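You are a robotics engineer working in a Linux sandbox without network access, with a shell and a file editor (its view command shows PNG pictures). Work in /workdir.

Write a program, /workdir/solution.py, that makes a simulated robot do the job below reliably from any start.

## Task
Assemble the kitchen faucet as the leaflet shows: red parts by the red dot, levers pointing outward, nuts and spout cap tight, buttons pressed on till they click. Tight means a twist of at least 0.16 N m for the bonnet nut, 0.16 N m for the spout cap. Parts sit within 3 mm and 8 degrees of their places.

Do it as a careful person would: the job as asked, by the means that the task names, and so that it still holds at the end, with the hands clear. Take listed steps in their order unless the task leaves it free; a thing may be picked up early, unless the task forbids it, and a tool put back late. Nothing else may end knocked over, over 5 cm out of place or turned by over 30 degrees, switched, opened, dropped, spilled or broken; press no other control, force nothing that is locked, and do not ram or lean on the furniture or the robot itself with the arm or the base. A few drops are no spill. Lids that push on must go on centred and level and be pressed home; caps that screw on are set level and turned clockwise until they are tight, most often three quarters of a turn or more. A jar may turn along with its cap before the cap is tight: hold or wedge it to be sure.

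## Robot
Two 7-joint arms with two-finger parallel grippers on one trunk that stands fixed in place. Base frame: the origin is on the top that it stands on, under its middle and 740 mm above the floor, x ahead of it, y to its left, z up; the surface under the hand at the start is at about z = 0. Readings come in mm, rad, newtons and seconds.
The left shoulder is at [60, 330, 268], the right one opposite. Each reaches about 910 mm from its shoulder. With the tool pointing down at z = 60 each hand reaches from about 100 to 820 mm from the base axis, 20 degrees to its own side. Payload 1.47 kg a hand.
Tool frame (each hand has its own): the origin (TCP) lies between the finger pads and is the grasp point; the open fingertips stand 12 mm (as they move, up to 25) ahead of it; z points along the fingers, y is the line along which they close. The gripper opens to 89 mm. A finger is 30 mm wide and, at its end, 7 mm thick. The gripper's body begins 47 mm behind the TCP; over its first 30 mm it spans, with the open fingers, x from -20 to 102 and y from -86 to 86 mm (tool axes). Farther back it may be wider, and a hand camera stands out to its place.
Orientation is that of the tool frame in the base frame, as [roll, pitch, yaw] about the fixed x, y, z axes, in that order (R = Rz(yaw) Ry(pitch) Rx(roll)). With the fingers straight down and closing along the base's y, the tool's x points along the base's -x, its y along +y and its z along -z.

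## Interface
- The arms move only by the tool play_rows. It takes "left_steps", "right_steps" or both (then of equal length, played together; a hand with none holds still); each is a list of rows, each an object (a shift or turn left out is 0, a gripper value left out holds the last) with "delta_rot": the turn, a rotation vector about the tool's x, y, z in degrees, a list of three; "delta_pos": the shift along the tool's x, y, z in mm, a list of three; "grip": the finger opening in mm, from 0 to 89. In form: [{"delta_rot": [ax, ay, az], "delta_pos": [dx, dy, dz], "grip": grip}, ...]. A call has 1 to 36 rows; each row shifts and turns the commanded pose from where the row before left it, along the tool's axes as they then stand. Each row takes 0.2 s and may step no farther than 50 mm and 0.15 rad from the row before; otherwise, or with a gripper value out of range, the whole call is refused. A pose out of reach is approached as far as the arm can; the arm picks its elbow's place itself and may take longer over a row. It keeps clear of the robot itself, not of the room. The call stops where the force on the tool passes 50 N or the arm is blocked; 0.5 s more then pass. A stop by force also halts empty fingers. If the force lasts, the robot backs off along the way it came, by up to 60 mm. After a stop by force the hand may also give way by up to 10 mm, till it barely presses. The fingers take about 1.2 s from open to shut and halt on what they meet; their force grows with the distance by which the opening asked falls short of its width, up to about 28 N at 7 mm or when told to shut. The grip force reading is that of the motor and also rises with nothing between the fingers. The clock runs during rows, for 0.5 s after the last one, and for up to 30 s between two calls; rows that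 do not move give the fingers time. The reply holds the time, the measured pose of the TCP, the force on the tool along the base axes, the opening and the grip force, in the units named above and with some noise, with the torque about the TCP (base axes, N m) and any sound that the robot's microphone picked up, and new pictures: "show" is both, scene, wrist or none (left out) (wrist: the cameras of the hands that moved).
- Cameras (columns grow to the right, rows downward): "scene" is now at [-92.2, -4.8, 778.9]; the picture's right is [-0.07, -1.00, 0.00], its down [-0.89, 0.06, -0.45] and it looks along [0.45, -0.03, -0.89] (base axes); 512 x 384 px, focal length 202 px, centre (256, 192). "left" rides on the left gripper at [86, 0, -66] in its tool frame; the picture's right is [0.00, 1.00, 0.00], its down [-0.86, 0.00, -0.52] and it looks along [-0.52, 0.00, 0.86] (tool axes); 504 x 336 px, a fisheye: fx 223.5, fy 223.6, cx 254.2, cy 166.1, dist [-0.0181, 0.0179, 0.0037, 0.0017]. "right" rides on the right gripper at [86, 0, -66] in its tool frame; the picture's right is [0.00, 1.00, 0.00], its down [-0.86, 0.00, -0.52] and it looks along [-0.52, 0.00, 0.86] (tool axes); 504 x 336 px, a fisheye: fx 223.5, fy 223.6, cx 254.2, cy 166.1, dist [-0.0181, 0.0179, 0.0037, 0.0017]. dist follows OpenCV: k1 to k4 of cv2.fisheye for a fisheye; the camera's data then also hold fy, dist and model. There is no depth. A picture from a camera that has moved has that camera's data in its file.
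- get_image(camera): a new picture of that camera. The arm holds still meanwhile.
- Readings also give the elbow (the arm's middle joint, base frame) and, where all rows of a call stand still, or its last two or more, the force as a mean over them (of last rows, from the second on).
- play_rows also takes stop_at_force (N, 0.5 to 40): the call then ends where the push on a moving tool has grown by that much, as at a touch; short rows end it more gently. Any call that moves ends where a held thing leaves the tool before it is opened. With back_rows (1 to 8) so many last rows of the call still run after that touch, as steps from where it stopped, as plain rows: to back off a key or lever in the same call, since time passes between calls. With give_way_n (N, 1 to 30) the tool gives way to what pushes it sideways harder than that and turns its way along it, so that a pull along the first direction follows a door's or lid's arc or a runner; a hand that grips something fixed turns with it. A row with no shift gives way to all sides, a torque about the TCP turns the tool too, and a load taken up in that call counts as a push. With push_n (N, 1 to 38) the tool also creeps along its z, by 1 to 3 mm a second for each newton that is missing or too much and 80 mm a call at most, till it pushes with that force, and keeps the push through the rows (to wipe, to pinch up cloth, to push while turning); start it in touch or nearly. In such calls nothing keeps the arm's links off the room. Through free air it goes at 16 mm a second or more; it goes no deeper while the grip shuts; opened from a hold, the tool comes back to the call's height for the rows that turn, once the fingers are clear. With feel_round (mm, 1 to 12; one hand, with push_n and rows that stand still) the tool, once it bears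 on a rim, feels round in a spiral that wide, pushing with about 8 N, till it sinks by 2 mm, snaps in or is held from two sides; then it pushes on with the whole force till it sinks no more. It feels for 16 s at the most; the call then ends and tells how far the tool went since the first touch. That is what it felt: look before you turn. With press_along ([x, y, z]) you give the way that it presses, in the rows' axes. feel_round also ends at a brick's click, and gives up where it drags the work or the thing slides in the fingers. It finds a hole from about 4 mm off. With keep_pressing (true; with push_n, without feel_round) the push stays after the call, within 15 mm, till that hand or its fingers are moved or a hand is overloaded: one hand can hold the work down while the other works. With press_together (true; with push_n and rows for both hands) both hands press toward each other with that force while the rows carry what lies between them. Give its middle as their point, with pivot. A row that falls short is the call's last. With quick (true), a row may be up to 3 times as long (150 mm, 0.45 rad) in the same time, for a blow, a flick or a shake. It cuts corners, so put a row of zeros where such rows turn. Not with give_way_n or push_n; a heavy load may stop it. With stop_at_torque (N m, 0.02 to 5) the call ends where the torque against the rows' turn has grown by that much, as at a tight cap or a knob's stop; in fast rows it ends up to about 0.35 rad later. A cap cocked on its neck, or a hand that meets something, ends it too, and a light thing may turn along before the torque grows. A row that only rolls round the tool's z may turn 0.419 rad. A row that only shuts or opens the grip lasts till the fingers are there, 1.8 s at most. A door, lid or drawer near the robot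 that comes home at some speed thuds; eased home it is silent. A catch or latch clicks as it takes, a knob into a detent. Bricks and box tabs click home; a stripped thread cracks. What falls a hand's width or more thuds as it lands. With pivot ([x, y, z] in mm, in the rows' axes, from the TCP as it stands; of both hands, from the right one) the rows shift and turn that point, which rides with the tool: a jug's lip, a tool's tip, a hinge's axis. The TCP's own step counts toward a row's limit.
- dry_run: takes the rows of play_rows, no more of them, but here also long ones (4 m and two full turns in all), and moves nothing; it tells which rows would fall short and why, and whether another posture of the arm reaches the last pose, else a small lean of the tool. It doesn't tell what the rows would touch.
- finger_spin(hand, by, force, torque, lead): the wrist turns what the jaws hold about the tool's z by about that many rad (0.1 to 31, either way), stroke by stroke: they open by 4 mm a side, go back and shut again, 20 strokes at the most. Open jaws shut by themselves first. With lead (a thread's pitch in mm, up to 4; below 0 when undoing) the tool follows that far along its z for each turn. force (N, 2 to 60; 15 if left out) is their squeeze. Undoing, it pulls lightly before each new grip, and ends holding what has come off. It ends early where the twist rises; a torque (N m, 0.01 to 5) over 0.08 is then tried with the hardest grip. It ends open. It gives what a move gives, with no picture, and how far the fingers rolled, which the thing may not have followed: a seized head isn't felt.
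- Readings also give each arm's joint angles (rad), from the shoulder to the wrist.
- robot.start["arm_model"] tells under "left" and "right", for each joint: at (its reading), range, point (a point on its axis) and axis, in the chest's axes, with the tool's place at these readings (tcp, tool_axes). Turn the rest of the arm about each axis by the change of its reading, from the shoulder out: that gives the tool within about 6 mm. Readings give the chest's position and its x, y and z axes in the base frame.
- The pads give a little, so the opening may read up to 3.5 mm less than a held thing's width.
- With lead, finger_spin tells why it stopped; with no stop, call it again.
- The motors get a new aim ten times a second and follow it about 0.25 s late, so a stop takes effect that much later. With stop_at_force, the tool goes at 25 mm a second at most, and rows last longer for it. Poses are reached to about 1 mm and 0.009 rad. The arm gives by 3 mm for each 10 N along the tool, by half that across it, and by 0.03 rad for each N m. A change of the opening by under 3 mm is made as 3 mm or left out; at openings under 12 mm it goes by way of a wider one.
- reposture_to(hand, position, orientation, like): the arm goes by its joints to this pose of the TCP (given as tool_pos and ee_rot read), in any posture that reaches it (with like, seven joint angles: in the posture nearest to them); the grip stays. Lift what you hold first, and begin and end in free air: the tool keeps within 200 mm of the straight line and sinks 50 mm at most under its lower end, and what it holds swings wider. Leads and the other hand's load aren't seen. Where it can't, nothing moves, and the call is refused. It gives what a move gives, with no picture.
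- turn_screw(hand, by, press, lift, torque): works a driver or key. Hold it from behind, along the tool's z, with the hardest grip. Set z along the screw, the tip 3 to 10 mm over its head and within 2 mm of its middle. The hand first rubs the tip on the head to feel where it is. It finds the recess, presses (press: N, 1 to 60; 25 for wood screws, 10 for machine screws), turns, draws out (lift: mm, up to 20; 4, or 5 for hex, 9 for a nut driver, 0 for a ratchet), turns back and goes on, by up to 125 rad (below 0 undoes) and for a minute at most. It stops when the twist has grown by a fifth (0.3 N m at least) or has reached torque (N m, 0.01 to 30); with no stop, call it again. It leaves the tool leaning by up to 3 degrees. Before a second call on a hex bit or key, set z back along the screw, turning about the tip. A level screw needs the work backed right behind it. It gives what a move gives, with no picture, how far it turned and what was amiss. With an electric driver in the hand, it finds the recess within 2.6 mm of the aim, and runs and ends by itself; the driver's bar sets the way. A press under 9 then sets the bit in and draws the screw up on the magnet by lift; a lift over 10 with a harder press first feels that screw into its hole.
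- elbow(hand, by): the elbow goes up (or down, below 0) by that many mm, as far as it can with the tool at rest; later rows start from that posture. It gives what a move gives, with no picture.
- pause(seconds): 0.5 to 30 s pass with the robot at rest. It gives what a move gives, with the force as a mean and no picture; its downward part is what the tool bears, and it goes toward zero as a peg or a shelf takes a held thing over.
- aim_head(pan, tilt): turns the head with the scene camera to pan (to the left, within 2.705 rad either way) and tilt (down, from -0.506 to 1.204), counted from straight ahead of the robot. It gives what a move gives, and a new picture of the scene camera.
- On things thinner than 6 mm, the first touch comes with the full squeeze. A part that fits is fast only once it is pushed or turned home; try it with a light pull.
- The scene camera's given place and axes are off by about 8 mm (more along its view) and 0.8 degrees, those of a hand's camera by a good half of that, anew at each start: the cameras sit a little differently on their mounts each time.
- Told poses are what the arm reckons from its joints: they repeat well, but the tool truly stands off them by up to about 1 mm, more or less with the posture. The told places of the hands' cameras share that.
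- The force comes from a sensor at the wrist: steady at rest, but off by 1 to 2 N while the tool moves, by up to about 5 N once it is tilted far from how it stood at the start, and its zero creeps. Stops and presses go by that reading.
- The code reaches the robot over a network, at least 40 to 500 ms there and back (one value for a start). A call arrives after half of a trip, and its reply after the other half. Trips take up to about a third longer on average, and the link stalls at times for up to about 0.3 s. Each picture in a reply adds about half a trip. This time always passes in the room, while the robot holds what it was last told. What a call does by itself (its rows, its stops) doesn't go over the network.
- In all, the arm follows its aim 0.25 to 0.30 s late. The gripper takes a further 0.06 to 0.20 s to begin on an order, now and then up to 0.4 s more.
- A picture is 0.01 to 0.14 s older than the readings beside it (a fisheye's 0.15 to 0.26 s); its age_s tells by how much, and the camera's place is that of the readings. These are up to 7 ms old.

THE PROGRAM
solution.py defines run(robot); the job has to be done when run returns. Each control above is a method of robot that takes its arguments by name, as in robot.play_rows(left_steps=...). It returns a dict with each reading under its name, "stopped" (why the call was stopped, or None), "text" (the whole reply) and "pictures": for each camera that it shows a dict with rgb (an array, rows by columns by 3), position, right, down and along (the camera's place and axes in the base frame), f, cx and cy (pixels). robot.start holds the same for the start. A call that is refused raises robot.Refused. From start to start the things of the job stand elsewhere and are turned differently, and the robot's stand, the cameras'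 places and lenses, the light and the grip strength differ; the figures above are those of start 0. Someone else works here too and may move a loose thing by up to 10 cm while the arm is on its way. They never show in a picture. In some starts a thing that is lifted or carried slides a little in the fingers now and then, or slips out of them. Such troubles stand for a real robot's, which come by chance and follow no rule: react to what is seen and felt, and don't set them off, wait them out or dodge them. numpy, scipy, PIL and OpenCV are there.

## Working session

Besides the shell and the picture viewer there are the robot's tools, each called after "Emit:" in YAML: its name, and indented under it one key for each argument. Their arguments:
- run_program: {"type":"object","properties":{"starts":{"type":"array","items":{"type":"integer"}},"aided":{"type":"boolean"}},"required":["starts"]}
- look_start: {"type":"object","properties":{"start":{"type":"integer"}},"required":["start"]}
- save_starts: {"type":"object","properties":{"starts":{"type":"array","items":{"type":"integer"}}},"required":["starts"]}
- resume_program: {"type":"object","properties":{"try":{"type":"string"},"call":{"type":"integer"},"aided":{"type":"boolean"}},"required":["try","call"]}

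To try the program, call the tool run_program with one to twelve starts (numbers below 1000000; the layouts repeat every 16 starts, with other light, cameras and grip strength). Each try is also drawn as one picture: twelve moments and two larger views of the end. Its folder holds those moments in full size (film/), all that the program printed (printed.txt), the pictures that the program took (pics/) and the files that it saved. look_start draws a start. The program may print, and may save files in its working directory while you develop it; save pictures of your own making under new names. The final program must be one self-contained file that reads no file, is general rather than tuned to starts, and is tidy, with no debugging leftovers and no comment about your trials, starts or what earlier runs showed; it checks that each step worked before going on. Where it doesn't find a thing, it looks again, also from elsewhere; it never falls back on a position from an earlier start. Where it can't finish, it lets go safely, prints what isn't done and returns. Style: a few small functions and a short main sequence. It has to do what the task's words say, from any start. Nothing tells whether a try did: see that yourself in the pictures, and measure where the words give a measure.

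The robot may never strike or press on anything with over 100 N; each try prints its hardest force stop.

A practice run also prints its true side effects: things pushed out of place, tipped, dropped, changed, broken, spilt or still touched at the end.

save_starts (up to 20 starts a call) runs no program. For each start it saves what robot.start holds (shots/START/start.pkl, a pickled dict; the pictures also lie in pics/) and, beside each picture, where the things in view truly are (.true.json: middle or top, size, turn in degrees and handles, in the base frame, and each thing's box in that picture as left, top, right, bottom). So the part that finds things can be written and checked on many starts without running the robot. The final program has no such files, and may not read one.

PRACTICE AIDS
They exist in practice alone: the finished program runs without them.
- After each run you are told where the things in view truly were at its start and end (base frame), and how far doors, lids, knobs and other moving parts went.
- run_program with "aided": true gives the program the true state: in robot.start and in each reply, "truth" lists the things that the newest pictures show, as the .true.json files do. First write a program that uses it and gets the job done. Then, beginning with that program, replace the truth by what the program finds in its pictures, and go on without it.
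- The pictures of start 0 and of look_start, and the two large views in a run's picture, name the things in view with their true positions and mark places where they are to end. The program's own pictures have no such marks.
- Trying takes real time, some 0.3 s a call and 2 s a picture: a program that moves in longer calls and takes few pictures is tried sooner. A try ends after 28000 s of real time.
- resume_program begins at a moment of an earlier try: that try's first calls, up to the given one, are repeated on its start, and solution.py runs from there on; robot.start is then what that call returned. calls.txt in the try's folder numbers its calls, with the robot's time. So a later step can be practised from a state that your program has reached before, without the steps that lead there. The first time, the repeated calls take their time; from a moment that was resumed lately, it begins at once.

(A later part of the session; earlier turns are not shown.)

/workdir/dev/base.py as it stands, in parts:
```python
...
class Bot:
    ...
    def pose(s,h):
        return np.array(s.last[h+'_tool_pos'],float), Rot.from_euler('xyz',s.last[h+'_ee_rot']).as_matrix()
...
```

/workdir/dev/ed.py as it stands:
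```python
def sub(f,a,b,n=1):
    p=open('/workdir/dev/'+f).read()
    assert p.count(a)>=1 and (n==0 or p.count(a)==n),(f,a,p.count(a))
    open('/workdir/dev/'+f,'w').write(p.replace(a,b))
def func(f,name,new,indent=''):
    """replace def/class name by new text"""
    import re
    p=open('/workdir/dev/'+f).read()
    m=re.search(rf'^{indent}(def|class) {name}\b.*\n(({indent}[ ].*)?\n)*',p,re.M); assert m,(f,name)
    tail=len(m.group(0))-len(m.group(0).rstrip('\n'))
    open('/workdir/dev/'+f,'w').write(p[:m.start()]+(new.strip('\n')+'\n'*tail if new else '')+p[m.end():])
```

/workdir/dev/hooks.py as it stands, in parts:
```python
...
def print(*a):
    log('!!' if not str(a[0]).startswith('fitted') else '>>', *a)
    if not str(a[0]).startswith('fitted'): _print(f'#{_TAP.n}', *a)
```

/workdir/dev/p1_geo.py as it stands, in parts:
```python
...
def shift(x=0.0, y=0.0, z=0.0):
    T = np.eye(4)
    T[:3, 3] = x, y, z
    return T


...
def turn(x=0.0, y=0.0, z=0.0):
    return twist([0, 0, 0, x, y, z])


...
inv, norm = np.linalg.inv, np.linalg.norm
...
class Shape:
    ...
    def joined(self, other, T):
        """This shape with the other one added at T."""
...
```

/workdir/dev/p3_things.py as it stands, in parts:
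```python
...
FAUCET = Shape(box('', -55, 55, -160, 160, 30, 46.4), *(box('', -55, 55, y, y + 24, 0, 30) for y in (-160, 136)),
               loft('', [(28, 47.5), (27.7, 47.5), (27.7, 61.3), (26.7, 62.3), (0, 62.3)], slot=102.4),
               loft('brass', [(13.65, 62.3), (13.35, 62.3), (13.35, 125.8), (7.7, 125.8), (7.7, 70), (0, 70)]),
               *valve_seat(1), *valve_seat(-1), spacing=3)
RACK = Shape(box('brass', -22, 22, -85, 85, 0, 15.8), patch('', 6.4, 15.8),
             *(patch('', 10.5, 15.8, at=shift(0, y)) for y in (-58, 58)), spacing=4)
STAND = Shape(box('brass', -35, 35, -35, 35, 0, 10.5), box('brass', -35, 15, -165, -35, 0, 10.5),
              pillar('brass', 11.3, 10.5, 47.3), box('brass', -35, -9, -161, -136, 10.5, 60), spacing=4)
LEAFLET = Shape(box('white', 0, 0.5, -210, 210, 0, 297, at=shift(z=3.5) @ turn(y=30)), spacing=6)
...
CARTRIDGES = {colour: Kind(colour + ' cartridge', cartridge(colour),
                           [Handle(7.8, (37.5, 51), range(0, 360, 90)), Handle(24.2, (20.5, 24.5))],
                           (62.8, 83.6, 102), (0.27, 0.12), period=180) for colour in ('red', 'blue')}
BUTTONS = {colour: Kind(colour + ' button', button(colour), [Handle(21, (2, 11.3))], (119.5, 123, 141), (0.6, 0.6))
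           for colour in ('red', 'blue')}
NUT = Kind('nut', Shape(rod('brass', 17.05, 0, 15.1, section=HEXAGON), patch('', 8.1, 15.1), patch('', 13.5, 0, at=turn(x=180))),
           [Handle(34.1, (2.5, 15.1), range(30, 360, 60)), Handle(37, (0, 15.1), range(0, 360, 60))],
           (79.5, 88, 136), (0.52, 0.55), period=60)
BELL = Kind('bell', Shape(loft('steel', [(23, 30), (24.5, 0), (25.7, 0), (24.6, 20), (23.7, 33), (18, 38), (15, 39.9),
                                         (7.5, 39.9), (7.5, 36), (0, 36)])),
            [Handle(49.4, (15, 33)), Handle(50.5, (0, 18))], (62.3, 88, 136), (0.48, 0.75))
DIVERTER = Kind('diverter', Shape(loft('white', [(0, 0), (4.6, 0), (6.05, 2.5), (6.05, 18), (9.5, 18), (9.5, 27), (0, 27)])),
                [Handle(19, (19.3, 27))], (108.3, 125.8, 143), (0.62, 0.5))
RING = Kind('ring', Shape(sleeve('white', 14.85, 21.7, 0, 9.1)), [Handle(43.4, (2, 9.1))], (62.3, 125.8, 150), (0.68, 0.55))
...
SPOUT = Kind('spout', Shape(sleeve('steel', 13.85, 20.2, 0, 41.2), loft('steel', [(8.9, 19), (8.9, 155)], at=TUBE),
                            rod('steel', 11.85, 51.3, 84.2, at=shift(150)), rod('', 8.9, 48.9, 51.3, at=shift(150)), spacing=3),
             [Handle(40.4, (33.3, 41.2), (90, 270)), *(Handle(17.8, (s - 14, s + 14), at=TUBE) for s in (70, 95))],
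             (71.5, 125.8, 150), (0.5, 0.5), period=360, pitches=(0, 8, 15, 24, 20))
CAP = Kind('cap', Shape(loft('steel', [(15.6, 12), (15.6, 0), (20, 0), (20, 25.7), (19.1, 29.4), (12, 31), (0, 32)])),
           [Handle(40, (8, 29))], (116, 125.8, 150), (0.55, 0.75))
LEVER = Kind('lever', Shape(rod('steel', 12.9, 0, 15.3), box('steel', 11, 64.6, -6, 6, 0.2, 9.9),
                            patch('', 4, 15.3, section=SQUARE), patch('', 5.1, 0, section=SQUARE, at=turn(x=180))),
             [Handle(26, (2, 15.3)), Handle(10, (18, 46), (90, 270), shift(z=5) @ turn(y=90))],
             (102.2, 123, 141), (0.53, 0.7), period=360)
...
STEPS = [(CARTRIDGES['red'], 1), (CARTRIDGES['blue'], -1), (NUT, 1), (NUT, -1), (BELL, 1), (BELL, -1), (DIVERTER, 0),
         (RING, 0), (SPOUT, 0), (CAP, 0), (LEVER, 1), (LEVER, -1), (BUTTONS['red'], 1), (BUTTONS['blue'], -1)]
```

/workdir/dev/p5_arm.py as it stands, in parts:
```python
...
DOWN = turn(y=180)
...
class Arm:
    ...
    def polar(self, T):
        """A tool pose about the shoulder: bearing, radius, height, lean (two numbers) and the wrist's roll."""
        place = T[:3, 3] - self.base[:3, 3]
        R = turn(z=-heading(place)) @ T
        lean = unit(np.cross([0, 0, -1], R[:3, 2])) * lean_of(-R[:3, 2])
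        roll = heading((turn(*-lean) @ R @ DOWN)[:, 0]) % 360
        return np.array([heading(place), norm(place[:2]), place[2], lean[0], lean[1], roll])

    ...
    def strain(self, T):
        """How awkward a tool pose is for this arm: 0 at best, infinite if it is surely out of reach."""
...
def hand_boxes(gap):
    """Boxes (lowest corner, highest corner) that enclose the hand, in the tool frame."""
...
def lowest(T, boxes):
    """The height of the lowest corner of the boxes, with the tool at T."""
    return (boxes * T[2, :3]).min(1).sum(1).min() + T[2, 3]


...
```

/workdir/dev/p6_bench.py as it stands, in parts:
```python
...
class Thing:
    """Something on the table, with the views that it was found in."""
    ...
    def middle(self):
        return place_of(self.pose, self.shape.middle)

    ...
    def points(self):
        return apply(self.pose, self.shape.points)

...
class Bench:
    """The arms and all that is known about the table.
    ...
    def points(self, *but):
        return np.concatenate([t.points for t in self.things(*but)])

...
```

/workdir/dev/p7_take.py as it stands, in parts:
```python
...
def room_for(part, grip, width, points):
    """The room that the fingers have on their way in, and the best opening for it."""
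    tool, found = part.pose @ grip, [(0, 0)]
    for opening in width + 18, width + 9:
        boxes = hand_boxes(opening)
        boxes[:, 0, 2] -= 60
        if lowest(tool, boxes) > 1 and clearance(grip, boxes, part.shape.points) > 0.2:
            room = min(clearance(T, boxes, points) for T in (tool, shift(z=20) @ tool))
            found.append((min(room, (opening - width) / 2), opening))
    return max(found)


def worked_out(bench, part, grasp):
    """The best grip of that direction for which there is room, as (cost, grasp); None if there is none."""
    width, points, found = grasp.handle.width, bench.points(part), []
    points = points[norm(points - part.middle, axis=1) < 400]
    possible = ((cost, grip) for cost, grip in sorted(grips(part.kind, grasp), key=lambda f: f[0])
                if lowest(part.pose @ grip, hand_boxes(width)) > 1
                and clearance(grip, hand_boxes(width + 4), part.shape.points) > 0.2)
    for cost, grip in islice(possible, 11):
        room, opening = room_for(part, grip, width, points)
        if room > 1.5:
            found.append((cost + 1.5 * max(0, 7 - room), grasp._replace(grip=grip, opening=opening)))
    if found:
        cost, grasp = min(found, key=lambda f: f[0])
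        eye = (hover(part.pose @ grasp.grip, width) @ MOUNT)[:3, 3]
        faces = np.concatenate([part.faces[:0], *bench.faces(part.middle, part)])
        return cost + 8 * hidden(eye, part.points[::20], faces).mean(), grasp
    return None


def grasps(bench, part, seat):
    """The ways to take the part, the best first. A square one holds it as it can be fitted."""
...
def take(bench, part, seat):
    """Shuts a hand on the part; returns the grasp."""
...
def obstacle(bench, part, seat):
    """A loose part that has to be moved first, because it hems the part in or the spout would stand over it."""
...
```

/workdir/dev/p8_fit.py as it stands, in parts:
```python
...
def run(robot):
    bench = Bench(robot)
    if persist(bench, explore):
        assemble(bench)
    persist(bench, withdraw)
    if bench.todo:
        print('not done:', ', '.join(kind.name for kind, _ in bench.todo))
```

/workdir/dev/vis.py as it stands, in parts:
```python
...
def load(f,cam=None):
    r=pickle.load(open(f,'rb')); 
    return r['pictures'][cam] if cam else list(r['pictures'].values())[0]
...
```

```bash
cd /workdir/dev; for f in t14.py t16.py t23.py t28.py tools.py rp.py ed.py resumed.py; do echo "### $f"; cat $f; done; ls ../runs
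```

```text
### t14.py
from tools import *
class FB(Bench):
    def __init__(s): s.trunk,s.faucet=Thing(TRUNK,np.eye(4)),None; s.fixtures,s.parts,s.views=[],[],[]
ALLK=[*CARTRIDGES.values(),NUT,NUT,BELL,BELL,DIVERTER,RING,SPOUT,CAP,LEVER,LEVER,*BUTTONS.values()]
if __name__=='__main__':
  for s in map(int,sys.argv[1:]):
    b=FB(); F,b.views,M=CV(s); b.faucet=Thing(FAUCET,F); t=time.time(); tr=TR(s)
    b.find_fixtures(); t1=time.time(); b.find_parts(ALLK); line=f'{s} fix {len(b.fixtures)} parts {len(b.parts)} t {t1-t:.0f} {time.time()-t1:.0f}'
    for p in b.parts:
        near=min(tr,key=lambda t:norm(t['centre']-p.middle)); d=norm(near['centre']-p.middle)
        if d>2.5 or p.kind.name.replace('red','hot').replace('blue','cold') not in near['name']: line+=f' | {p.kind.name} {near["name"]} {d:.1f} {lean_of(p.pose[:3,2]):.0f}'
    print(line,flush=True); pickle.dump(([(f.pose,[LEAFLET,RACK,STAND].index(f.shape)) for f in b.fixtures],[(p.pose,ALLK.index(p.kind)) for p in b.parts]),open(f'world{s}.pkl','wb'))
### t16.py
from t14 import *
class FA(Arm):
    def __init__(s,side): s.side,s.outward=side,1 if side=='left' else -1; s.base=shift(60,330*s.outward)
for s in map(int,sys.argv[1:]):
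    b=FB(); b.arms=FA('right'),FA('left'); b.faucet=Thing(FAUCET,pickle.load(open(f'cal{s}.pkl','rb'))[0])
    fx,ps=pickle.load(open(f'world{s}.pkl','rb'))
    b.fixtures=[Thing([LEAFLET,RACK,STAND][i],T) for T,i in fx]; b.parts=[Thing(ALLK[i].shape,T,ALLK[i]) for T,i in ps]
    out=f'{s}:'; t=time.time()
    for kind,seat in steps():
        P=[p for p in b.parts if p.kind is kind]
        if not P: out+=f' NO {kind.name}'; continue
        seat=b.faucet.pose@seat; p=min(P,key=lambda p:norm(p.middle-seat[:3,3]))
        G=grasps(b,p,seat,(0,)); tag=''
        if not G: G=grasps(b,p,seat,(-15,15,-25,25,-35,35,-45,45,-55,55)); tag='LEAN'
        if G:
            arm,g,o=G[0]; q=arm.polar(p.pose@g); st=arm.strain(p.pose@g); room=room_for(p,g,b.points(p))[0]; off=inv(g)[0,3]
            if tag or st>3 or room<4.4 or abs(off)>1: out+=f'\n   {kind.name} {p.middle[:2].round()} {tag} n={len(G)} {arm.side} r={q[1]:.0f} lean={norm(q[3:5]):.0f} roll={q[5]:.0f} strain={st:.1f} room={room:.1f} off={off:.0f}'
        else: out+=f'\n   {kind.name} {p.middle.round()} NONE'
        b.parts.remove(p)
    print(out,f' [{time.time()-t:.0f}s]',flush=True)
### t23.py
"""local search on the recorded drops"""
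from rp import *
from rp import _view
NAME={'spout cap':CAP,'swivel spout':SPOUT,'cold button':BUTTONS['blue'],'hot button':BUTTONS['red'],'lever handle':LEVER,'bonnet nut':NUT,'bell cover':BELL,'hot cartridge':CARTRIDGES['red'],'cold cartridge':CARTRIDGES['blue'],'spray diverter':DIVERTER,'bearing ring':RING}
def cases(s):
    b=ST(22,s); b.faucet.shape=FAUCET; b.parts=[]
    near=pickle.load(open(b.folder+'/near.pkl','rb'))
    return b,[(t,[_view(g,b.M) for g in got]) for t,got in near if got]

if __name__=='__main__':
  for s in map(int,sys.argv[1:]):
    b,C=cases(s); out=[]
    for t,views in C:
        kind=NAME[t['name']]; b.views=views; c=np.array(t['centre']); t0=time.time()
        F=b.search(kind,c[:2]-160,c[:2]+160,0.5)
        twins=[np.array(u['centre']) for u,_ in C if u['name']==t['name']]
        own=[f for f in F if norm(f.middle-c)<(45 if kind is SPOUT else 15)]; false=[f for f in F if all(norm(f.middle-w)>(45 if kind is SPOUT else 15) for w in twins)]
        d=lambda f:f'[{b.rate(f)[0]:.2f} {b.rate(f)[1]:.2f} lean {lean_of(f.pose[:3,2]):.0f} d {norm(f.middle-c):.1f}]'
        print(s,t['name'],t['tilt'],f'{time.time()-t0:.0f}s',kind.least,' '.join(map(d,own[:5])),'FALSE',' '.join(map(d,false[:2])),flush=True)
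        out.append((t,own[0].pose if own else None))
    pickle.dump(out,open(f'fallen{s}.pkl','wb'))
### t28.py
from t23 import *
for s,I in (1600,(0,1,4,5,7,9,10)),(1607,(0,1,3,4,7)):
  for i in I:
    b,C=cases(s); t,near=C[i]; kind=NAME[t['name']]; c=np.array(t['centre'])
    for tag,V in ('near',near),('top1',sorted(b.views,key=lambda v:norm(v.camera[:2,3]-c[:2]))[:1]),('top2',sorted(b.views,key=lambda v:norm(v.camera[:2,3]-c[:2]))[:2]),('all',b.views):
        o=Overhead(V,c[:2]-160,c[:2]+160,blind=[b.trunk.faces])
        rests=kind.rests(kind.fallen,(0,))
        P=sorted([p for turns in rests for p in o.peaks(kind.shape,turns,15)],key=lambda p:-p[0])
        hits=[f'#{k}:{sc:.2f}/{lean_of(T[:3,2]):.0f}/{heading(T[:3,2]):.0f}' for k,(sc,T) in enumerate(P) if norm(place_of(T,kind.shape.middle)[:2]-c[:2])<(30 if kind is SPOUT else 8)][:3]
        print(s,t['name'],t['tilt'],tag,[int(norm(v.camera[:2,3]-c[:2])) for v in V[:2]],f'best {P[0][0]:.2f}',*hits)
### tools.py
import pickle,glob,time,sys
for f in ('p1_geo','p2_view','p3_things','p4_find','p5_arm','p6_bench','p7_take','p8_fit'): exec(open(f'/workdir/dev/{f}.py').read())
np.set_printoptions(precision=2,suppress=True,linewidth=200)
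def mount(x): return twist(np.r_[x[:3],np.degrees(np.array(x[3:])/100)])
M0=pickle.load(open('/workdir/dev/M0.pkl','rb'))
def LV(f,M=M0):
    r=pickle.load(open(f if f[0]=='/' else f'/workdir/runs/{f}.pkl','rb')); h,p=list(r['pictures'].items())[0]
    v=View(p,M[h],r.get(h+'_finger_gap',89)); v.hand=h; v.reply=r; return v
def draw(v,items,size=360,zoom=None,centre=None,text='',others=()):
    pts=[v.project(T,v.outline(s,T,others)[:,0]) for s,T in items]
    allp=np.concatenate(pts) if pts else np.zeros((0,2))
    if centre is None: centre=(allp.min(0)+allp.max(0))/2 if len(allp) else np.array([252,168])
    if zoom is None: zoom=min(8,np.min(size/(np.ptp(allp,axis=0)+16))) if len(allp) else 1
    w,h=(size,size) if np.isscalar(size) else size
    A=np.array([[-zoom,0,w/2+zoom*centre[0]],[0,-zoom,h/2+zoom*centre[1]]])
    im=cv2.warpAffine(np.ascontiguousarray(v.picture['rgb']),A,(w,h),flags=cv2.INTER_CUBIC)
    for u in allp@A[:,:2].T+A[:,2]: cv2.circle(im,(int(u[0]*16),int(u[1]*16)),12,(0,255,0),-1,cv2.LINE_AA,4)
    cv2.putText(im,text,(3,14),0,0.45,(255,255,0),1)
    return im
def grid(ims,cols,out='/workdir/dev/m.png'):
    ims=list(ims)
    while len(ims)%cols: ims.append(ims[0]*0)
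    cv2.imwrite(out,np.vstack([np.hstack(ims[i:i+cols]) for i in range(0,len(ims),cols)])[...,::-1])
def dimfit(make,d0,groups,sig=1.5,reaches=(3,2,1.5,1.2),cams=None):
    """make(d)->list of lofts; groups: list of [T,views,spread]; cams: dict hand->mount to be refined"""
    keys=list(d0); d=dict(d0); keys=[k for k in keys if not k.startswith('_')]
    for reach in reaches:
        S=Shape(*make(d)); rows=[]
        dS=[]
        for k in keys:
            dS.append(Shape(*make({**d,k:d[k]+1e-5})).edges)
            if dS[-1].shape!=S.edges.shape: dS[-1]=Shape(*make({**d,k:d[k]-1e-5})).edges; dS[-1]=2*S.edges-dS[-1]
        D=np.array([(e[:,0]-S.edges[:,0])/1e-5 for e in dS]).reshape(len(keys),-1,3)
        from scipy.spatial import cKDTree
        tree=cKDTree(S.edges[:,:2].reshape(-1,6))
        obs=[]
        for g,(T,views,spread) in enumerate(groups):
            for v in views:
                e=v.outline(S,T); idx=tree.query(e.reshape(-1,6))[1]
                obs.append((g,v,e,D[:,idx],nearest_edges(v,T,e,reach)))
        nk=len(keys); hands=list(cams or [])
        base={h:cams[h].copy() for h in hands}
        def poses(x): return [shift(*T[:3,3])@twist(x[nk+6*g:nk+6*g+6]*np.array(s))@shift(*-T[:3,3])@T for g,(T,_,s) in enumerate(groups)]
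        def f(x):
            Ts=poses(x); out=[x*0.3]
            for i,h in enumerate(hands): cams[h][:]=base[h]@twist(x[len(x)-6*i-6:len(x)-6*i]*[3,3,3,.5,.5,.5])
            for g,v,e,Dg,(uv,n,w) in obs:
                m=((v.project(Ts[g],e[:,0]+np.tensordot(x[:nk]*sig,Dg,1))-uv)*n).sum(1)
                out.append(m*np.sqrt(w/(1+abs(m)*4/reach)**1.5))
            return np.concatenate(out)
        x=least_squares(f,np.zeros(nk+6*len(groups)+6*len(hands)),max_nfev=10).x; f(x)
        for k,dx in zip(keys,x): d[k]+=dx*sig
        for g,T in zip(groups,poses(x)): g[0]=T
    print({k:round(float(v),2) for k,v in d.items()})
    return Shape(*make(d))
def rundir(s): return f'/workdir/runs/{"007" if s<4 else "008"}_start{s}/'
def SV(s):
    M={'left':np.eye(4),'right':np.eye(4)}
    return [LV(rundir(s)+f'sv_{h}{i}.pkl',M) for h in ('right','left') for i in range(7)]
def TR(s): return [t for k,t in sorted(pickle.load(open(rundir(s)+'truth.pkl','rb')).items(),key=lambda kv:kv[0][1][1])]
def CV(s):
    F,a,b=pickle.load(open(f'/workdir/dev/cal{s}.pkl','rb')); M={'right':a,'left':b}
    return F,[LV(rundir(s)+f'sv_{h}{i}.pkl',M) for h in ('right','left') for i in range(7)],M
### rp.py
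"""replay helpers"""
from tools import *
def REC(run,s):
    out=[]; f=open(f'/workdir/runs/{run:03d}_start{s}/rec.pkl','rb')
    while True:
        try: e=pickle.load(f)
        except Exception: return out
        if not isinstance(e[2],str): out.append(e)
def RV(rec,n,M):
    r=rec[n][2]; h,p=[(h,p) for h,p in r['pictures'].items() if h!='scene'][0]
    v=View({**p,'rgb':cv2.imdecode(p['rgb'],1)},M[h],r[h+'_finger_gap']); v.hand=h; v.reply=r; v.n=n; return v
def TRU(rec,n,word): return [t for t in rec[n][2].get('truth',[]) if word in t['name']]
exec(open('/workdir/dev/state.py').read())
class FakeRobot:
    def __init__(s,folder,n=0): s.start={**_records(folder)[n][2],'pictures':{}}
def ST(run,s,n=None):
    folder=f'/workdir/runs/{run:03d}_start{s}'
    ns=sorted(int(f.split('_')[-1][:-4]) for f in glob.glob(folder+'/state_*.pkl'))
    n=ns[-1] if n is None else max(k for k in ns if k<=n)
    b,st=_load(f'{folder}/state_{n}.pkl',FakeRobot(folder,n)); b.M={a.side:a.mount for a in b.arms}; b.folder=folder
    b.V=lambda k:_view((folder,k),b.M)
    return b
### ed.py
def sub(f,a,b,n=1):
    p=open('/workdir/dev/'+f).read()
    assert p.count(a)>=1 and (n==0 or p.count(a)==n),(f,a,p.count(a))
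    open('/workdir/dev/'+f,'w').write(p.replace(a,b))
def func(f,name,new,indent=''):
    """replace def/class name by new text"""
    import re
    p=open('/workdir/dev/'+f).read()
    m=re.search(rf'^{indent}(def|class) {name}\b.*\n(({indent}[ ].*)?\n)*',p,re.M); assert m,(f,name)
    tail=len(m.group(0))-len(m.group(0).rstrip('\n'))
    open('/workdir/dev/'+f,'w').write(p[:m.start()]+(new.strip('\n')+'\n'*tail if new else '')+p[m.end():])
### resumed.py
assemble(bench); persist(bench, withdraw); print('left', len(bench.todo))
002_start1
003_start0
004_start0
005_start0
006_start0
007_start0
007_start1
007_start2
007_start3
008_start10
008_start11
008_start12
008_start13
008_start14
008_start15
008_start4
008_start5
008_start6
008_start7
008_start8
008_start9
009_start0
010_start0
011_start0
012_start0
013_start0
014_start0
015_start0
016_start0
017_start0
018_start0
019_start0
020_start0
021_start0
021_start1
021_start3
021_start6
022_start1584
022_start1600
022_start1607
022_start1608
022_start2
022_start4
022_start5
022_start9
```

```bash
cd /workdir/dev; cat > t29.py <<'E'
from tools import *
ALLK=[*CARTRIDGES.values(),NUT,NUT,BELL,BELL,DIVERTER,RING,SPOUT,CAP,LEVER,LEVER,*BUTTONS.values()]
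class FR:
    start={'pictures':{},**{f'{s}_tool_pos':[300,0,300] for s in('left','right')},**{f'{s}_finger_gap':89 for s in('left','right')},**{f'{s}_ee_rot':[3.14,0,3.14] for s in('left','right')}}
def world(s):
    b=Bench(FR()); F=pickle.load(open(f'cal{s}.pkl','rb'))[0]
    if F[0,0]<0: F=F@turn(z=180)
    b.faucet=Thing(FAUCET,F); b.red_side=1
    fx,ps=pickle.load(open(f'world{s}.pkl','rb'))
    b.fixtures=[Thing([LEAFLET,RACK,STAND][i],T) for T,i in fx]; b.parts=[Thing(ALLK[i].shape,T,ALLK[i]) for T,i in ps]
    return b
def desc(b,p,g):
    tool=p.pose@g.grip; q=g.arm.polar(tool); room=room_for(p,g.grip,g.handle.width,b.points(p))[0]; off=inv(g.grip)[:3,3]
    return f'{p.kind.name} {p.middle[:2].round()} sq={g.square} h={p.kind.handles.index(g.handle)} {g.arm.side} r={q[1]:.0f} lean={norm(q[3:5]):.0f} roll={q[5]:.0f} strain={g.arm.strain(tool):.1f} room={room:.1f} open={g.opening-g.handle.width:.0f} off={off.round(1)} low={lowest(tool,hand_boxes(g.handle.width)):.1f}',g.arm.strain(tool),room,off
if __name__=='__main__':
  for s in map(int,sys.argv[2:]):
    b=world(s); out=f'{s}:'; t=time.time()
    for kind,side in STEPS:
        P=[p for p in b.parts if p.kind is kind]
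        if not P: out+=f' NO {kind.name}'; continue
        seat=b.faucet.pose@b.seat(kind,side); p=min(P,key=lambda p:norm(p.middle-seat[:3,3])); t1=time.time()
        o=obstacle(b,p,seat)
        if o: out+=f'\n   OBSTACLE for {kind.name}: {o.kind.name} {o.middle.round()}'
        g=next(grasps(b,p,seat),None)
        if g:
            d,st,room,off=desc(b,p,g)
            if sys.argv[1]=='v' or not g.square or st>3 or room<4.4 or abs(off[0])>1 or time.time()-t1>3: out+=f'\n   {d} [{time.time()-t1:.1f}s]'
        else: out+=f'\n   {kind.name} {p.middle.round()} NONE [{time.time()-t1:.1f}s]'
        b.parts.remove(p); b.faucet.shape=b.faucet.shape.joined(kind.shape,b.seat(kind,side))
    print(out,f' [{time.time()-t:.0f}s]',flush=True)
E
python3 t29.py v 0; (python3 t29.py q 1 2 3 4 5 6 7 > o1.txt 2>&1 &  python3 t29.py q 8 9 10 11 12 13 14 15 > o2.txt 2>&1; wait); cat o1.txt o2.txt
```

```text
0:
   red cartridge [477. 135.] sq=True h=0 left r=460 lean=0 roll=226 strain=0.3 room=9.0 open=18 off=[ 0.  -0.  62.6] low=37.5 [0.3s]
   blue cartridge [489. -53.] sq=True h=0 right r=512 lean=0 roll=113 strain=0.6 room=8.3 open=18 off=[-3.   0.  62.6] low=37.5 [0.8s]
   nut [299.  65.] sq=True h=0 right r=462 lean=0 roll=295 strain=1.6 room=9.0 open=18 off=[ 0.   0.  27.2] low=2.5 [1.6s]
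   nut [172.   4.] sq=True h=0 right r=352 lean=0 roll=172 strain=1.2 room=9.0 open=18 off=[ 0.   0.  27.2] low=2.5 [0.2s]
   bell [506. 253.] sq=True h=0 left r=453 lean=0 roll=190 strain=0.0 room=9.0 open=18 off=[ 0. -0. 38.] low=15.0 [0.5s]
   bell [268. 303.] sq=False h=0 left r=213 lean=10 roll=187 strain=1.9 room=9.0 open=18 off=[ 4.2 -0.  43.8] low=18.5 [0.5s]
   diverter [419. 362.] sq=True h=0 left r=360 lean=0 roll=175 strain=0.0 room=9.0 open=18 off=[ 0.   0.  44.6] low=19.3 [0.3s]
   ring [342. 344.] sq=True h=0 left r=282 lean=0 roll=177 strain=0.0 room=9.0 open=18 off=[ 0.   0.  25.8] low=2.0 [0.7s]
   OBSTACLE for spout: lever [ 145. -169.    8.]
   spout [ 374. -397.] sq=True h=0 right r=302 lean=15 roll=168 strain=1.6 room=9.0 open=18 off=[ 0.  -0.  57.4] low=30.1 [2.1s]
   cap [ 339. -264.] sq=True h=0 right r=286 lean=0 roll=197 strain=0.0 room=9.0 open=18 off=[ 0.   0.  32.2] low=8.0 [0.8s]
   lever [ 185. -109.] sq=True h=0 right r=244 lean=0 roll=125 strain=3.0 room=9.0 open=18 off=[ 0.   0.  27.2] low=2.0 [0.3s]
   lever [ 145. -169.] sq=False h=0 right r=203 lean=10 roll=151 strain=3.7 room=9.0 open=18 off=[ 1.5  0.  33.1] low=5.4 [1.1s]
   red button [ 202. -262.] sq=False h=0 right r=160 lean=20 roll=184 strain=4.7 room=6.9 open=18 off=[ 8.3  0.  29.2] low=1.2 [1.2s]
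   blue button [ 178. -219.] sq=False h=0 right r=164 lean=20 roll=182 strain=4.1 room=9.0 open=18 off=[ 8.3 -0.  29.2] low=1.2 [1.2s]  [12s]
Still running in the background as job /tmp/bash_jobs.1000/8613a30cb0d0 (pid 5749).
```

```bash
cd /workdir/dev; cat o1.txt o2.txt; ps aux | grep t29 | head; grep -n "radius" v1/p5_arm.py; grep -E "= approach|= put_down" ../runs/021_start0/log.txt | cut -c1-200
```

```text
1:
   blue cartridge [246. 204.] sq=True h=0 left r=225 lean=0 roll=214 strain=4.5 room=9.0 open=18 off=[ 0.  -0.  62.6] low=37.5 [0.3s]
   nut [ 66. 103.] sq=True h=0 left r=227 lean=0 roll=312 strain=9.1 room=9.0 open=18 off=[ 0.   0.  27.2] low=2.5 [0.5s]
   bell [242. 310.] sq=False h=0 left r=190 lean=20 roll=186 strain=2.0 room=9.0 open=18 off=[ 8.2 -0.  43.1] low=16.4 [0.5s]
   spout [ 510. -388.] sq=True h=0 right r=462 lean=20 roll=190 strain=2.0 room=9.0 open=18 off=[ 0.  -0.  57.4] low=27.2 [30.2s]
   lever [464. -53.  10.] NONE [29.7s]
   red button [ 131. -193.] sq=False h=0 right r=157 lean=20 roll=178 strain=5.2 room=9.0 open=18 off=[ 8.3  0.  29.2] low=1.2 [1.2s]  [66s]
2:
   red cartridge [137. 124.] sq=True h=0 left r=220 lean=0 roll=201 strain=6.1 room=9.0 open=18 off=[ 0.  -0.  62.6] low=37.5 [0.3s]
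   OBSTACLE for spout: blue button [ 239. -342.    6.]
   spout [ 342. -517.] sq=True h=0 right r=347 lean=23 roll=162 strain=2.3 room=9.0 open=18 off=[ 0.   0.  57.4] low=25.2 [130.6s]
   cap [ 325. -163.   16.] NONE [275.9s]
   lever [ 103. -454.] sq=False h=0 right r=129 lean=40 roll=146 strain=4.1 room=9.0 open=18 off=[17.6  0.  30.7] low=5.6 [0.7s]
   red button [ 160. -311.] sq=False h=0 right r=110 lean=40 roll=184 strain=4.3 room=9.0 open=18 off=[13.3  0.  28.8] low=1.3 [1.0s]
   blue button [ 239. -342.] sq=False h=0 right r=181 lean=20 roll=184 strain=2.0 room=9.0 open=18 off=[ 8.3 -0.  29.2] low=1.2 [1.1s]  [413s]
8:
   nut [162. 205.] sq=False h=0 left r=169 lean=20 roll=199 strain=3.9 room=9.0 open=18 off=[ 3.  -0.  31.1] low=1.7 [0.2s]
   bell [518. 126.] sq=True h=0 right r=646 lean=0 roll=180 strain=4.2 room=9.0 open=18 off=[ 0. -0. 38.] low=15.0 [0.5s]
   lever [ 111. -452.] sq=False h=0 right r=127 lean=40 roll=204 strain=4.1 room=9.0 open=18 off=[17.6  0.  30.7] low=5.6 [0.6s]
   red button [ 215. -416.] sq=False h=0 right r=180 lean=20 roll=179 strain=2.2 room=9.0 open=18 off=[ 8.3  0.  29.2] low=1.2 [0.6s]
   blue button [ 270. -223.] sq=True h=0 right r=236 lean=0 roll=94 strain=3.9 room=7.8 open=18 off=[-3.  -0.  27.3] low=2.0 [5.6s]  [14s]
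9:
   blue cartridge [ 92. 110.] sq=True h=0 left r=222 lean=0 roll=214 strain=7.0 room=9.0 open=18 off=[ 0.  -0.  62.6] low=37.5 [0.3s]
   nut [189. 155.] sq=True h=0 left r=217 lean=0 roll=157 strain=5.4 room=9.0 open=18 off=[ 0.  -0.  27.2] low=2.5 [0.2s]
   diverter [329.  -1.] sq=True h=0 right r=421 lean=0 roll=309 strain=2.0 room=7.2 open=18 off=[-6.   0.  44.6] low=19.3 [9.9s]
   OBSTACLE for spout: lever [ 238. -286.    8.]
   spout [ 444. -447.] sq=True h=0 right r=458 lean=21 roll=295 strain=3.7 room=9.0 open=18 off=[ 0.  -0.  57.4] low=29.6 [60.9s]
   cap [ 277. -175.] sq=False h=0 right r=263 lean=30 roll=72 strain=5.5 room=4.5 open=9 off=[ 9.3  0.  37.1] low=8.1 [113.8s]
   lever [ 238. -286.] sq=False h=0 right r=167 lean=20 roll=180 strain=3.9 room=7.8 open=18 off=[ 3.  0. 33.] low=3.1 [1.1s]
   blue button [ 283. -370.] sq=True h=0 right r=226 lean=0 roll=190 strain=4.2 room=9.0 open=18 off=[ 0.   0.  27.3] low=2.0 [0.4s]  [189s]
10:
   red cartridge [ 324. -130.] sq=True h=0 left r=532 lean=0 roll=103 strain=1.4 room=3.4 open=9 off=[-12.    0.   62.6] low=37.5 [1.6s]
   bell [309. -55.] sq=True h=0 left r=458 lean=0 roll=72 strain=1.4 room=7.7 open=18 off=[ 0. -0. 38.] low=15.0 [9.2s]
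   diverter [177. 181.] sq=False h=0 left r=197 lean=20 roll=186 strain=2.0 room=9.0 open=18 off=[ 7.9  0.  43.4] low=14.4 [0.3s]
   ring [248. 319.] sq=False h=0 left r=192 lean=10 roll=183 strain=4.5 room=9.0 open=18 off=[ 1.  -0.  27.8] low=1.4 [1.1s]
   spout [ 345. -363.] sq=True h=0 right r=277 lean=20 roll=175 strain=2.0 room=9.0 open=18 off=[ 0.  -0.  57.4] low=27.6 [5.3s]
   lever [294.  27.] sq=True h=0 right r=440 lean=0 roll=296 strain=1.7 room=1.7 open=9 off=[-9.  -0.  27.2] low=2.0 [7.4s]
   lever [438. 288.  11.] NONE [4.4s]
   red button [ 262. -392.] sq=False h=0 right r=215 lean=10 roll=182 strain=1.6 room=9.0 open=18 off=[ 1.2 -0.  29.2] low=1.4 [0.3s]
   blue button [ 249. -284.] sq=False h=0 right r=198 lean=10 roll=181 strain=3.7 room=9.0 open=18 off=[ 1.2  0.  29.2] low=1.4 [1.0s]  [35s]
11:
   nut [240. 186.] sq=True h=0 left r=230 lean=0 roll=188 strain=3.7 room=9.0 open=18 off=[ 0.  -0.  27.2] low=2.5 [0.3s]
   bell [189. 268.] sq=False h=0 left r=153 lean=30 roll=176 strain=3.0 room=9.0 open=18 off=[12.  0. 42.] low=14.7 [0.5s]
   ring [260. 378.] sq=False h=0 left r=209 lean=10 roll=181 strain=2.3 room=9.0 open=18 off=[ 1.   0.  27.8] low=1.4 [0.9s]
   spout [ 443. -434.   20.] NONE [21.2s]
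   lever [217. -82.] sq=False h=0 right r=320 lean=30 roll=257 strain=6.7 room=8.9 open=18 off=[ 4.3 -0.  32.9] low=1.1 [23.5s]
   lever [ 279. -280.] sq=True h=0 right r=234 lean=0 roll=231 strain=3.6 room=9.0 open=18 off=[ 0.   0.  27.2] low=2.0 [0.5s]
   red button [ 144. -228.] sq=False h=0 right r=136 lean=30 roll=175 strain=4.2 room=9.0 open=18 off=[12.3 -0.  29. ] low=1.6 [0.9s]
   blue button [301. -25.] sq=False h=0 right r=392 lean=30 roll=233 strain=3.9 room=4.4 open=9 off=[12.3 -0.  31. ] low=3.4 [166.6s]  [217s]
12:
   blue cartridge [148. 179.] sq=False h=0 left r=182 lean=20 roll=152 strain=3.8 room=9.0 open=18 off=[15.1 -0.  66.3] low=38.6 [0.8s]
   bell [ 181. -169.] sq=False h=0 right r=205 lean=10 roll=187 strain=3.0 room=9.0 open=18 off=[ 4.2 -0.  43.8] low=18.5 [0.6s]
   ring [111.  51.] sq=True h=0 left r=284 lean=0 roll=258 strain=2.6 room=7.9 open=18 off=[-6.   0.  25.8] low=2.0 [3.3s]
   OBSTACLE for spout: lever [ 184. -306.    8.]
   spout [ 443. -561.] sq=True h=0 right r=512 lean=14 roll=270 strain=2.5 room=9.0 open=18 off=[ 0.  -0.  57.4] low=30.2 [3.0s]
   lever [ 184. -306.] sq=False h=0 right r=128 lean=40 roll=317 strain=6.7 room=9.0 open=18 off=[-17.6  -0.   30.7] low=5.6 [4.3s]
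   lever [ 290. -595.] sq=True h=0 right r=371 lean=0 roll=110 strain=0.6 room=9.0 open=18 off=[-3.  -0.  27.2] low=2.0 [0.6s]
   red button [ 181. -481.] sq=False h=0 right r=197 lean=10 roll=186 strain=3.9 room=9.0 open=18 off=[ 1.2 -0.  29.2] low=1.4 [1.1s]
   blue button [ 231. -422.] sq=False h=0 right r=198 lean=10 roll=178 strain=3.8 room=9.0 open=18 off=[ 1.2  0.  29.2] low=1.4 [1.0s]  [17s]
13:
   blue cartridge [183. 313.] sq=False h=0 left r=136 lean=30 roll=187 strain=4.2 room=9.0 open=18 off=[22.1 -0.  61.5] low=34.9 [0.3s]
   nut [86. -5.] sq=False h=1 left r=338 lean=20 roll=260 strain=4.0 room=9.0 open=18 off=[ 2.6  0.  30.5] low=1.2 [13.9s]
   nut [ 86. 113.] sq=True h=0 right r=444 lean=0 roll=196 strain=12.8 room=9.0 open=18 off=[ 0.   0.  27.2] low=2.5 [0.2s]
   bell [  53. -102.] sq=True h=0 right r=228 lean=0 roll=148 strain=7.3 room=6.5 open=18 off=[ 0. -0. 38.] low=15.0 [2.2s]
   ring [190. -57.] sq=True h=0 right r=303 lean=0 roll=115 strain=1.0 room=9.0 open=18 off=[ 0.   0.  25.8] low=2.0 [4.0s]
   OBSTACLE for spout: cap [ 251. -315.   16.]
   spout [ 337. -432.] sq=True h=0 right r=292 lean=1 roll=176 strain=0.1 room=9.0 open=18 off=[ 0.   0.  57.4] low=45.2 [28.6s]
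   cap [ 251. -315.] sq=False h=0 right r=197 lean=20 roll=147 strain=2.1 room=9.0 open=18 off=[ 6.3 -0.  37.7] low=9.6 [2.5s]
   lever [ 162. -247.] sq=False h=0 right r=110 lean=40 roll=319 strain=8.6 room=9.0 open=18 off=[-17.6  -0.   30.7] low=5.6 [6.1s]
   red button [ 194. -344.] sq=False h=0 right r=138 lean=30 roll=201 strain=4.4 room=9.0 open=18 off=[12.3 -0.  29. ] low=1.6 [1.5s]
   blue button [ 148. -143.] sq=False h=0 right r=204 lean=50 roll=97 strain=11.8 room=9.0 open=18 off=[-14.1  -0.   28.6] low=1.0 [49.7s]  [111s]
agent     5882  0.0  0.0   4320  2636 ?        S    15:17   0:00 grep t29
66:        """A tool pose about the shoulder: bearing, radius, height, lean (two numbers) and the wrist's roll."""
73:    def unpolar(self, bearing, radius, height, lean_x, lean_y, roll):
74:        return self.base @ turn(z=bearing) @ shift(radius, 0, height) @ turn(lean_x, lean_y) @ turn(z=roll) @ DOWN
90:        radius, lean = norm(wrist[:2]), np.hypot(lean_x, lean_y)
92:        if abs(roll - 180) > 145 or not 180 < radius < 690 or lean > 62 or abs(heading(wrist)) > 115 or apart < 215:
94:        return (max(0, 260 - radius) / 8 + max(0, radius - 520) / 30 + ((roll - 180) / 90) ** 2 + lean / 10
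  = approach [0.4s] left polar [-25.  459.4  62.6  -0.    0.  239.4] part in tool [ 0.  -0.  62.6]
  = approach [0.5s] right polar [ 32.9 510.7  62.6   0.    0.  146.3] part in tool [ 0.   0.  62.6]
  = approach [1.3s] right polar [ 58.9 462.   27.2  -0.   -0.  295.7] part in tool [ 0.   0.  27.2]
  = approach [0.4s] right polar [ 71.4 353.   27.2   0.    0.  171. ] part in tool [ 0.   0.  27.2]
  = approach [1.1s] left polar [ -9.8 452.   38.   -0.    0.  189.8] part in tool [ 0. -0. 38.]
  = approach [11.0s] left polar [ -7.2 209.9  38.    0.    0.  172.2] part in tool [ 0. -0. 38.]
  = approach [0.6s] left polar [  5.2 360.3  44.6   0.    0.  174.8] part in tool [ 0.  -0.  44.6]
  = approach [0.6s] left polar [  2.9 282.1  25.8   0.    0.  177.1] part in tool [ 0.  -0.  25.8]
  = approach [0.2s] right polar [-23.2 302.3  60.2 -13.9   6.4 167.7] part in tool [ 0.  -0.  57.4]
  = approach [2.8s] right polar [ 13.6 286.3  32.2  -0.    0.  196.4] part in tool [ 0.   0.  32.2]
  = approach [1.0s] left polar [-77.2 448.   27.2   0.   -0.   87.9] part in tool [ 0.   0.  27.2]
  = approach [0.6s] left polar [-77.3 505.8  27.2   0.   -0.   88. ] part in tool [ 0.   0.  27.2]
  = approach [0.9s] right polar [ 42.5 233.4  27.2   0.    0.  122. ] part in tool [ 0.   0.  27.2]
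  = approach [9.6s] right polar [ 25.8 160.   30.7  -1.8  24.9 184.2] part in tool [10.7 -0.  28.9]
  = approach [0.9s] right polar [ -0.  279.9  27.3  -0.1  -0.2 180.1] part in tool [ 0.   0.  27.3]
  = approach [8.5s] right polar [ 43.5 165.2  30.7  -0.6  25.  181.5] part in tool [10.7 -0.  28.9]
  = approach [2.1s] right polar [ 12.1 280.2  27.3   0.2   0.3 179.8] part in tool [ 0.   0.  27.3]
```

```bash
cd /workdir/dev; cat o1.txt o2.txt | tail -n +1 | grep -A8 -E "^(3|4|5|6|7|14|15):" | cut -c1-170; pkill -f t29.py; cat > t30.py <<'E'
from t29 import *
import cProfile,pstats
b=world(1); p=[p for p in b.parts if p.kind is LEVER and p.middle[0]>450][0]
print(len(b.points()),[(k.name,len(k.shape.points)) for k,_ in STEPS])
cProfile.run("next(grasps(b,p,b.faucet.pose@b.seat(LEVER,1)),None)",'/tmp/prof')
pstats.Stats('/tmp/prof').sort_stats('cumtime').print_stats(14)
E
python3 t30.py | cut -c1-150
```

```text
33838 [('red cartridge', 1002), ('blue cartridge', 1002), ('nut', 550), ('nut', 550), ('bell', 2167), ('bell', 2167), ('diverter', 637), ('ring', 708)
Mon Dec 28 15:17:42 2026    /tmp/prof

         1890278 function calls (1890270 primitive calls) in 9.673 seconds

   Ordered by: cumulative time
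   List reduced from 127 to 14 due to restriction <14>

   ncalls  tottime  percall  cumtime  percall filename:lineno(function)
        1    0.000    0.000    9.673    9.673 {built-in method builtins.exec}
        1    0.000    0.000    9.673    9.673 <string>:1(<module>)
        1    0.000    0.000    9.673    9.673 {built-in method builtins.next}
        1    0.022    0.022    9.673    9.673 <string>:68(grasps)
      303    0.146    0.000    9.557    0.032 <string>:49(worked_out)
     3893    4.360    0.001    7.348    0.002 <string>:148(clearance)
      409    0.017    0.000    6.648    0.016 <string>:37(room_for)
     1488    0.005    0.000    6.222    0.004 {built-in method builtins.min}
     2232    0.004    0.000    6.217    0.003 <string>:44(<genexpr>)
   185492    2.595    0.000    2.595    0.000 {method 'reduce' of 'numpy.ufunc' objects}
     1575    0.012    0.000    1.222    0.001 {built-in method builtins.sorted}
      712    0.046    0.000    1.220    0.002 <string>:53(<genexpr>)
    22318    0.286    0.000    1.209    0.000 <string>:25(grips)
```

```bash
cd /workdir/dev; python3 - <<'E'
from ed import *
func('p5_arm.py','clearance','''
def distances(T, boxes, points, most):
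    """The distance of each point from the boxes, with the tool at T; most at most."""
    local, boxes = np.float32(T[:3, :3].T @ (points - T[:3, 3]).T), np.float32(boxes).T
    low, high = boxes[:, 0, :, None], boxes[:, 1, :, None]
    near = ((local > low.min(1) - most) & (local < high.max(1) + most)).all(0)
    local, found = local[:, None, near], np.full(len(points), float(most))
    found[near] = np.sqrt((np.maximum(np.maximum(low - local, local - high), 0) ** 2).sum(0).min(0).clip(0, most ** 2))
    return found


def clearance(T, boxes, points, most=30):
    return distances(T, boxes, points, most).min(initial=most)
''')
sub('p7_take.py','''    width, points, found = grasp.handle.width, bench.points(part), []
    points = points[norm(points - part.middle, axis=1) < 400]
''','''    width, points, found = grasp.handle.width, bench.points(part), []
    points = points[distances(part.pose @ grasp.grip, hand_boxes(width), points, 65) < 65]
''')
sub('p7_take.py',"clearance(grip, boxes, part.shape.points) > 0.2","clearance(grip, boxes, part.shape.points, 1) > 0.2")
sub('p7_take.py',"clearance(grip, hand_boxes(width + 4), part.shape.points) > 0.2","clearance(grip, hand_boxes(width + 4), part.shape.points, 1) > 0.2")
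sub('p7_take.py',"clearance(T, boxes, points) for T in (tool, shift(z=20) @ tool)","clearance(T, boxes, points, 9) for T in (tool, shift(z=20) @ tool)")
E
python3 t30.py | cut -c1-150
```

```text
33838 [('red cartridge', 1002), ('blue cartridge', 1002), ('nut', 550), ('nut', 550), ('bell', 2167), ('bell', 2167), ('diverter', 637), ('ring', 708)
Mon Dec 28 15:18:03 2026    /tmp/prof

         1809480 function calls (1809472 primitive calls) in 5.285 seconds

   Ordered by: cumulative time
   List reduced from 129 to 14 due to restriction <14>

   ncalls  tottime  percall  cumtime  percall filename:lineno(function)
        1    0.000    0.000    5.285    5.285 {built-in method builtins.exec}
        1    0.000    0.000    5.285    5.285 <string>:1(<module>)
        1    0.000    0.000    5.284    5.284 {built-in method builtins.next}
        1    0.015    0.015    5.284    5.284 <string>:68(grasps)
      303    0.038    0.000    5.174    0.017 <string>:49(worked_out)
     4196    1.853    0.000    3.408    0.001 <string>:148(distances)
     3893    0.003    0.000    2.303    0.001 <string>:158(clearance)
      409    0.006    0.000    1.892    0.005 <string>:37(room_for)
   190597    1.727    0.000    1.727    0.000 {method 'reduce' of 'numpy.ufunc' objects}
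     1488    0.001    0.000    1.669    0.001 {built-in method builtins.min}
     2232    0.001    0.000    1.667    0.001 <string>:44(<genexpr>)
    47966    0.016    0.000    1.549    0.000 {method 'sum' of 'numpy.ndarray' objects}
     1575    0.011    0.000    1.157    0.001 {built-in method builtins.sorted}
```

```bash
cd /workdir/dev; cat > t31.py <<'E'
from t29 import *
import timeit
b=world(1); P=b.points(); T=shift(420,0,110)@DOWN; B=hand_boxes(50)
def d2(T,boxes,points,most):
    local, square = np.float32(T[:3,:3].T@points.T - (T[:3,3]@T[:3,:3])[:,None]), np.full(len(points), most**2, np.float32)
    for low,high in np.float32(boxes)[...,None]:
        square=np.minimum(square,((local-np.clip(local,low,high))**2).sum(0))
    return np.sqrt(square)
def d3(T,boxes,points,most):
    local, boxes = np.float32(inv(T)[:3,:3]@points.T + inv(T)[:3,3:]), np.float32(boxes)[...,None]
    near=np.flatnonzero(((local>boxes[:,0].min(0)-most)&(local<boxes[:,1].max(0)+most)).all(0))
    local=local.take(near,1); found=np.full(len(points),float(most))
    gaps=np.maximum(np.maximum(boxes[:,0]-local,local-boxes[:,1]),0)
    found[near]=np.sqrt(np.einsum('bxn,bxn->bn',gaps,gaps).min(0,initial=most**2))
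    return found
for Q in P,P[distances(T,B,P,65)<65],P[:500]:
  for f in distances,d2,d3:
    print(len(Q),f.__name__,timeit.timeit(lambda:f(T,B,Q,9),number=20)*50, f(T,B,Q,9).sum())
E
python3 t31.py
```

```text
33838 distances 0.8278169500044896 303375.9933230877
33838 d2 0.9406989500348573 303376.0
33838 d3 0.257941500058223 303375.9933230877
3503 distances 0.6247029499718337 30360.993323087692
3503 d2 0.16236550000030547 30360.992
3503 d3 0.12801244993170258 30360.993323087692
500 distances 0.028747999931511004 4500.0
500 d2 0.1305734998823027 4500.0
500 d3 0.038152499837451614 4500.0
```

```bash
cd /workdir/dev; python3 - <<'E'
from ed import *
func('p5_arm.py','distances','')
func('p5_arm.py','clearance','''
def clearance(T, boxes, points, most=30):
    """The distance from the boxes, with the tool at T, to the nearest point, if that is less than most."""
    local, (low, high) = np.float32(inv(T)[:3, :3] @ points.T + inv(T)[:3, 3:]), np.float32(boxes).swapaxes(0, 1)[..., None]
    local = local.compress(((local > low.min(0) - most) & (local < high.max(0) + most)).all(0), 1)
    gaps = np.maximum(np.maximum(low - local, local - high), 0)
    return np.sqrt(np.einsum('bxn,bxn->bn', gaps, gaps).min(initial=most ** 2))
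''')
sub('p7_take.py','''    points = points[distances(part.pose @ grasp.grip, hand_boxes(width), points, 65) < 65]
''','''    points = points[norm(points - part.middle, axis=1) < 300]
''')
E
sed -n 140,160p p5_arm.py; python3 t30.py | cut -c1-150
```

```text
    return tool @ shift(z=-max(45, 70 - place_of(tool, [0, 0, fingertip(gap)])[2]))


def lowest(T, boxes):
    """The height of the lowest corner of the boxes, with the tool at T."""
    return (boxes * T[2, :3]).min(1).sum(1).min() + T[2, 3]


def clearance(T, boxes, points, most=30):
    """The distance from the boxes, with the tool at T, to the nearest point, if that is less than most."""
    local, (low, high) = np.float32(inv(T)[:3, :3] @ points.T + inv(T)[:3, 3:]), np.float32(boxes).swapaxes(0, 1)[..., None]
    local = local.compress(((local > low.min(0) - most) & (local < high.max(0) + most)).all(0), 1)
    gaps = np.maximum(np.maximum(low - local, local - high), 0)
    return np.sqrt(np.einsum('bxn,bxn->bn', gaps, gaps).min(initial=most ** 2))


def route(arm, goal, boxes, points):
    """The lowest way up, across and down to the goal that keeps off the points; None if there is none."""
    ends = [clearance(T, boxes, points) for T in (arm.pose, goal)]
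    refusals = 0
    for height in np.arange(max(arm.pose[2, 3], goal[2, 3]), 480, 25):
33838 [('red cartridge', 1002), ('blue cartridge', 1002), ('nut', 550), ('nut', 550), ('bell', 2167), ('bell', 2167), ('diverter', 637), ('ring', 708)
Mon Dec 28 15:18:36 2026    /tmp/prof

         1956459 function calls (1956451 primitive calls) in 3.527 seconds

   Ordered by: cumulative time
   List reduced from 131 to 14 due to restriction <14>

   ncalls  tottime  percall  cumtime  percall filename:lineno(function)
        1    0.000    0.000    3.527    3.527 {built-in method builtins.exec}
        1    0.000    0.000    3.527    3.527 <string>:1(<module>)
        1    0.000    0.000    3.527    3.527 {built-in method builtins.next}
        1    0.019    0.019    3.527    3.527 <string>:68(grasps)
      303    0.202    0.001    3.407    0.011 <string>:49(worked_out)
     1575    0.013    0.000    1.303    0.001 {built-in method builtins.sorted}
    22318    0.307    0.000    1.288    0.000 <string>:25(grips)
     3893    0.750    0.000    0.981    0.000 <string>:148(clearance)
      409    0.008    0.000    0.895    0.002 <string>:37(room_for)
     1488    0.002    0.000    0.787    0.001 {built-in method builtins.min}
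     2232    0.048    0.000    0.785    0.000 <string>:44(<genexpr>)
      712    0.045    0.000    0.619    0.001 <string>:53(<genexpr>)
    45431    0.080    0.000    0.485    0.000 <string>:128(hand_boxes)
   181599    0.409    0.000    0.409    0.000 {method 'reduce' of 'numpy.ufunc' objects}
```

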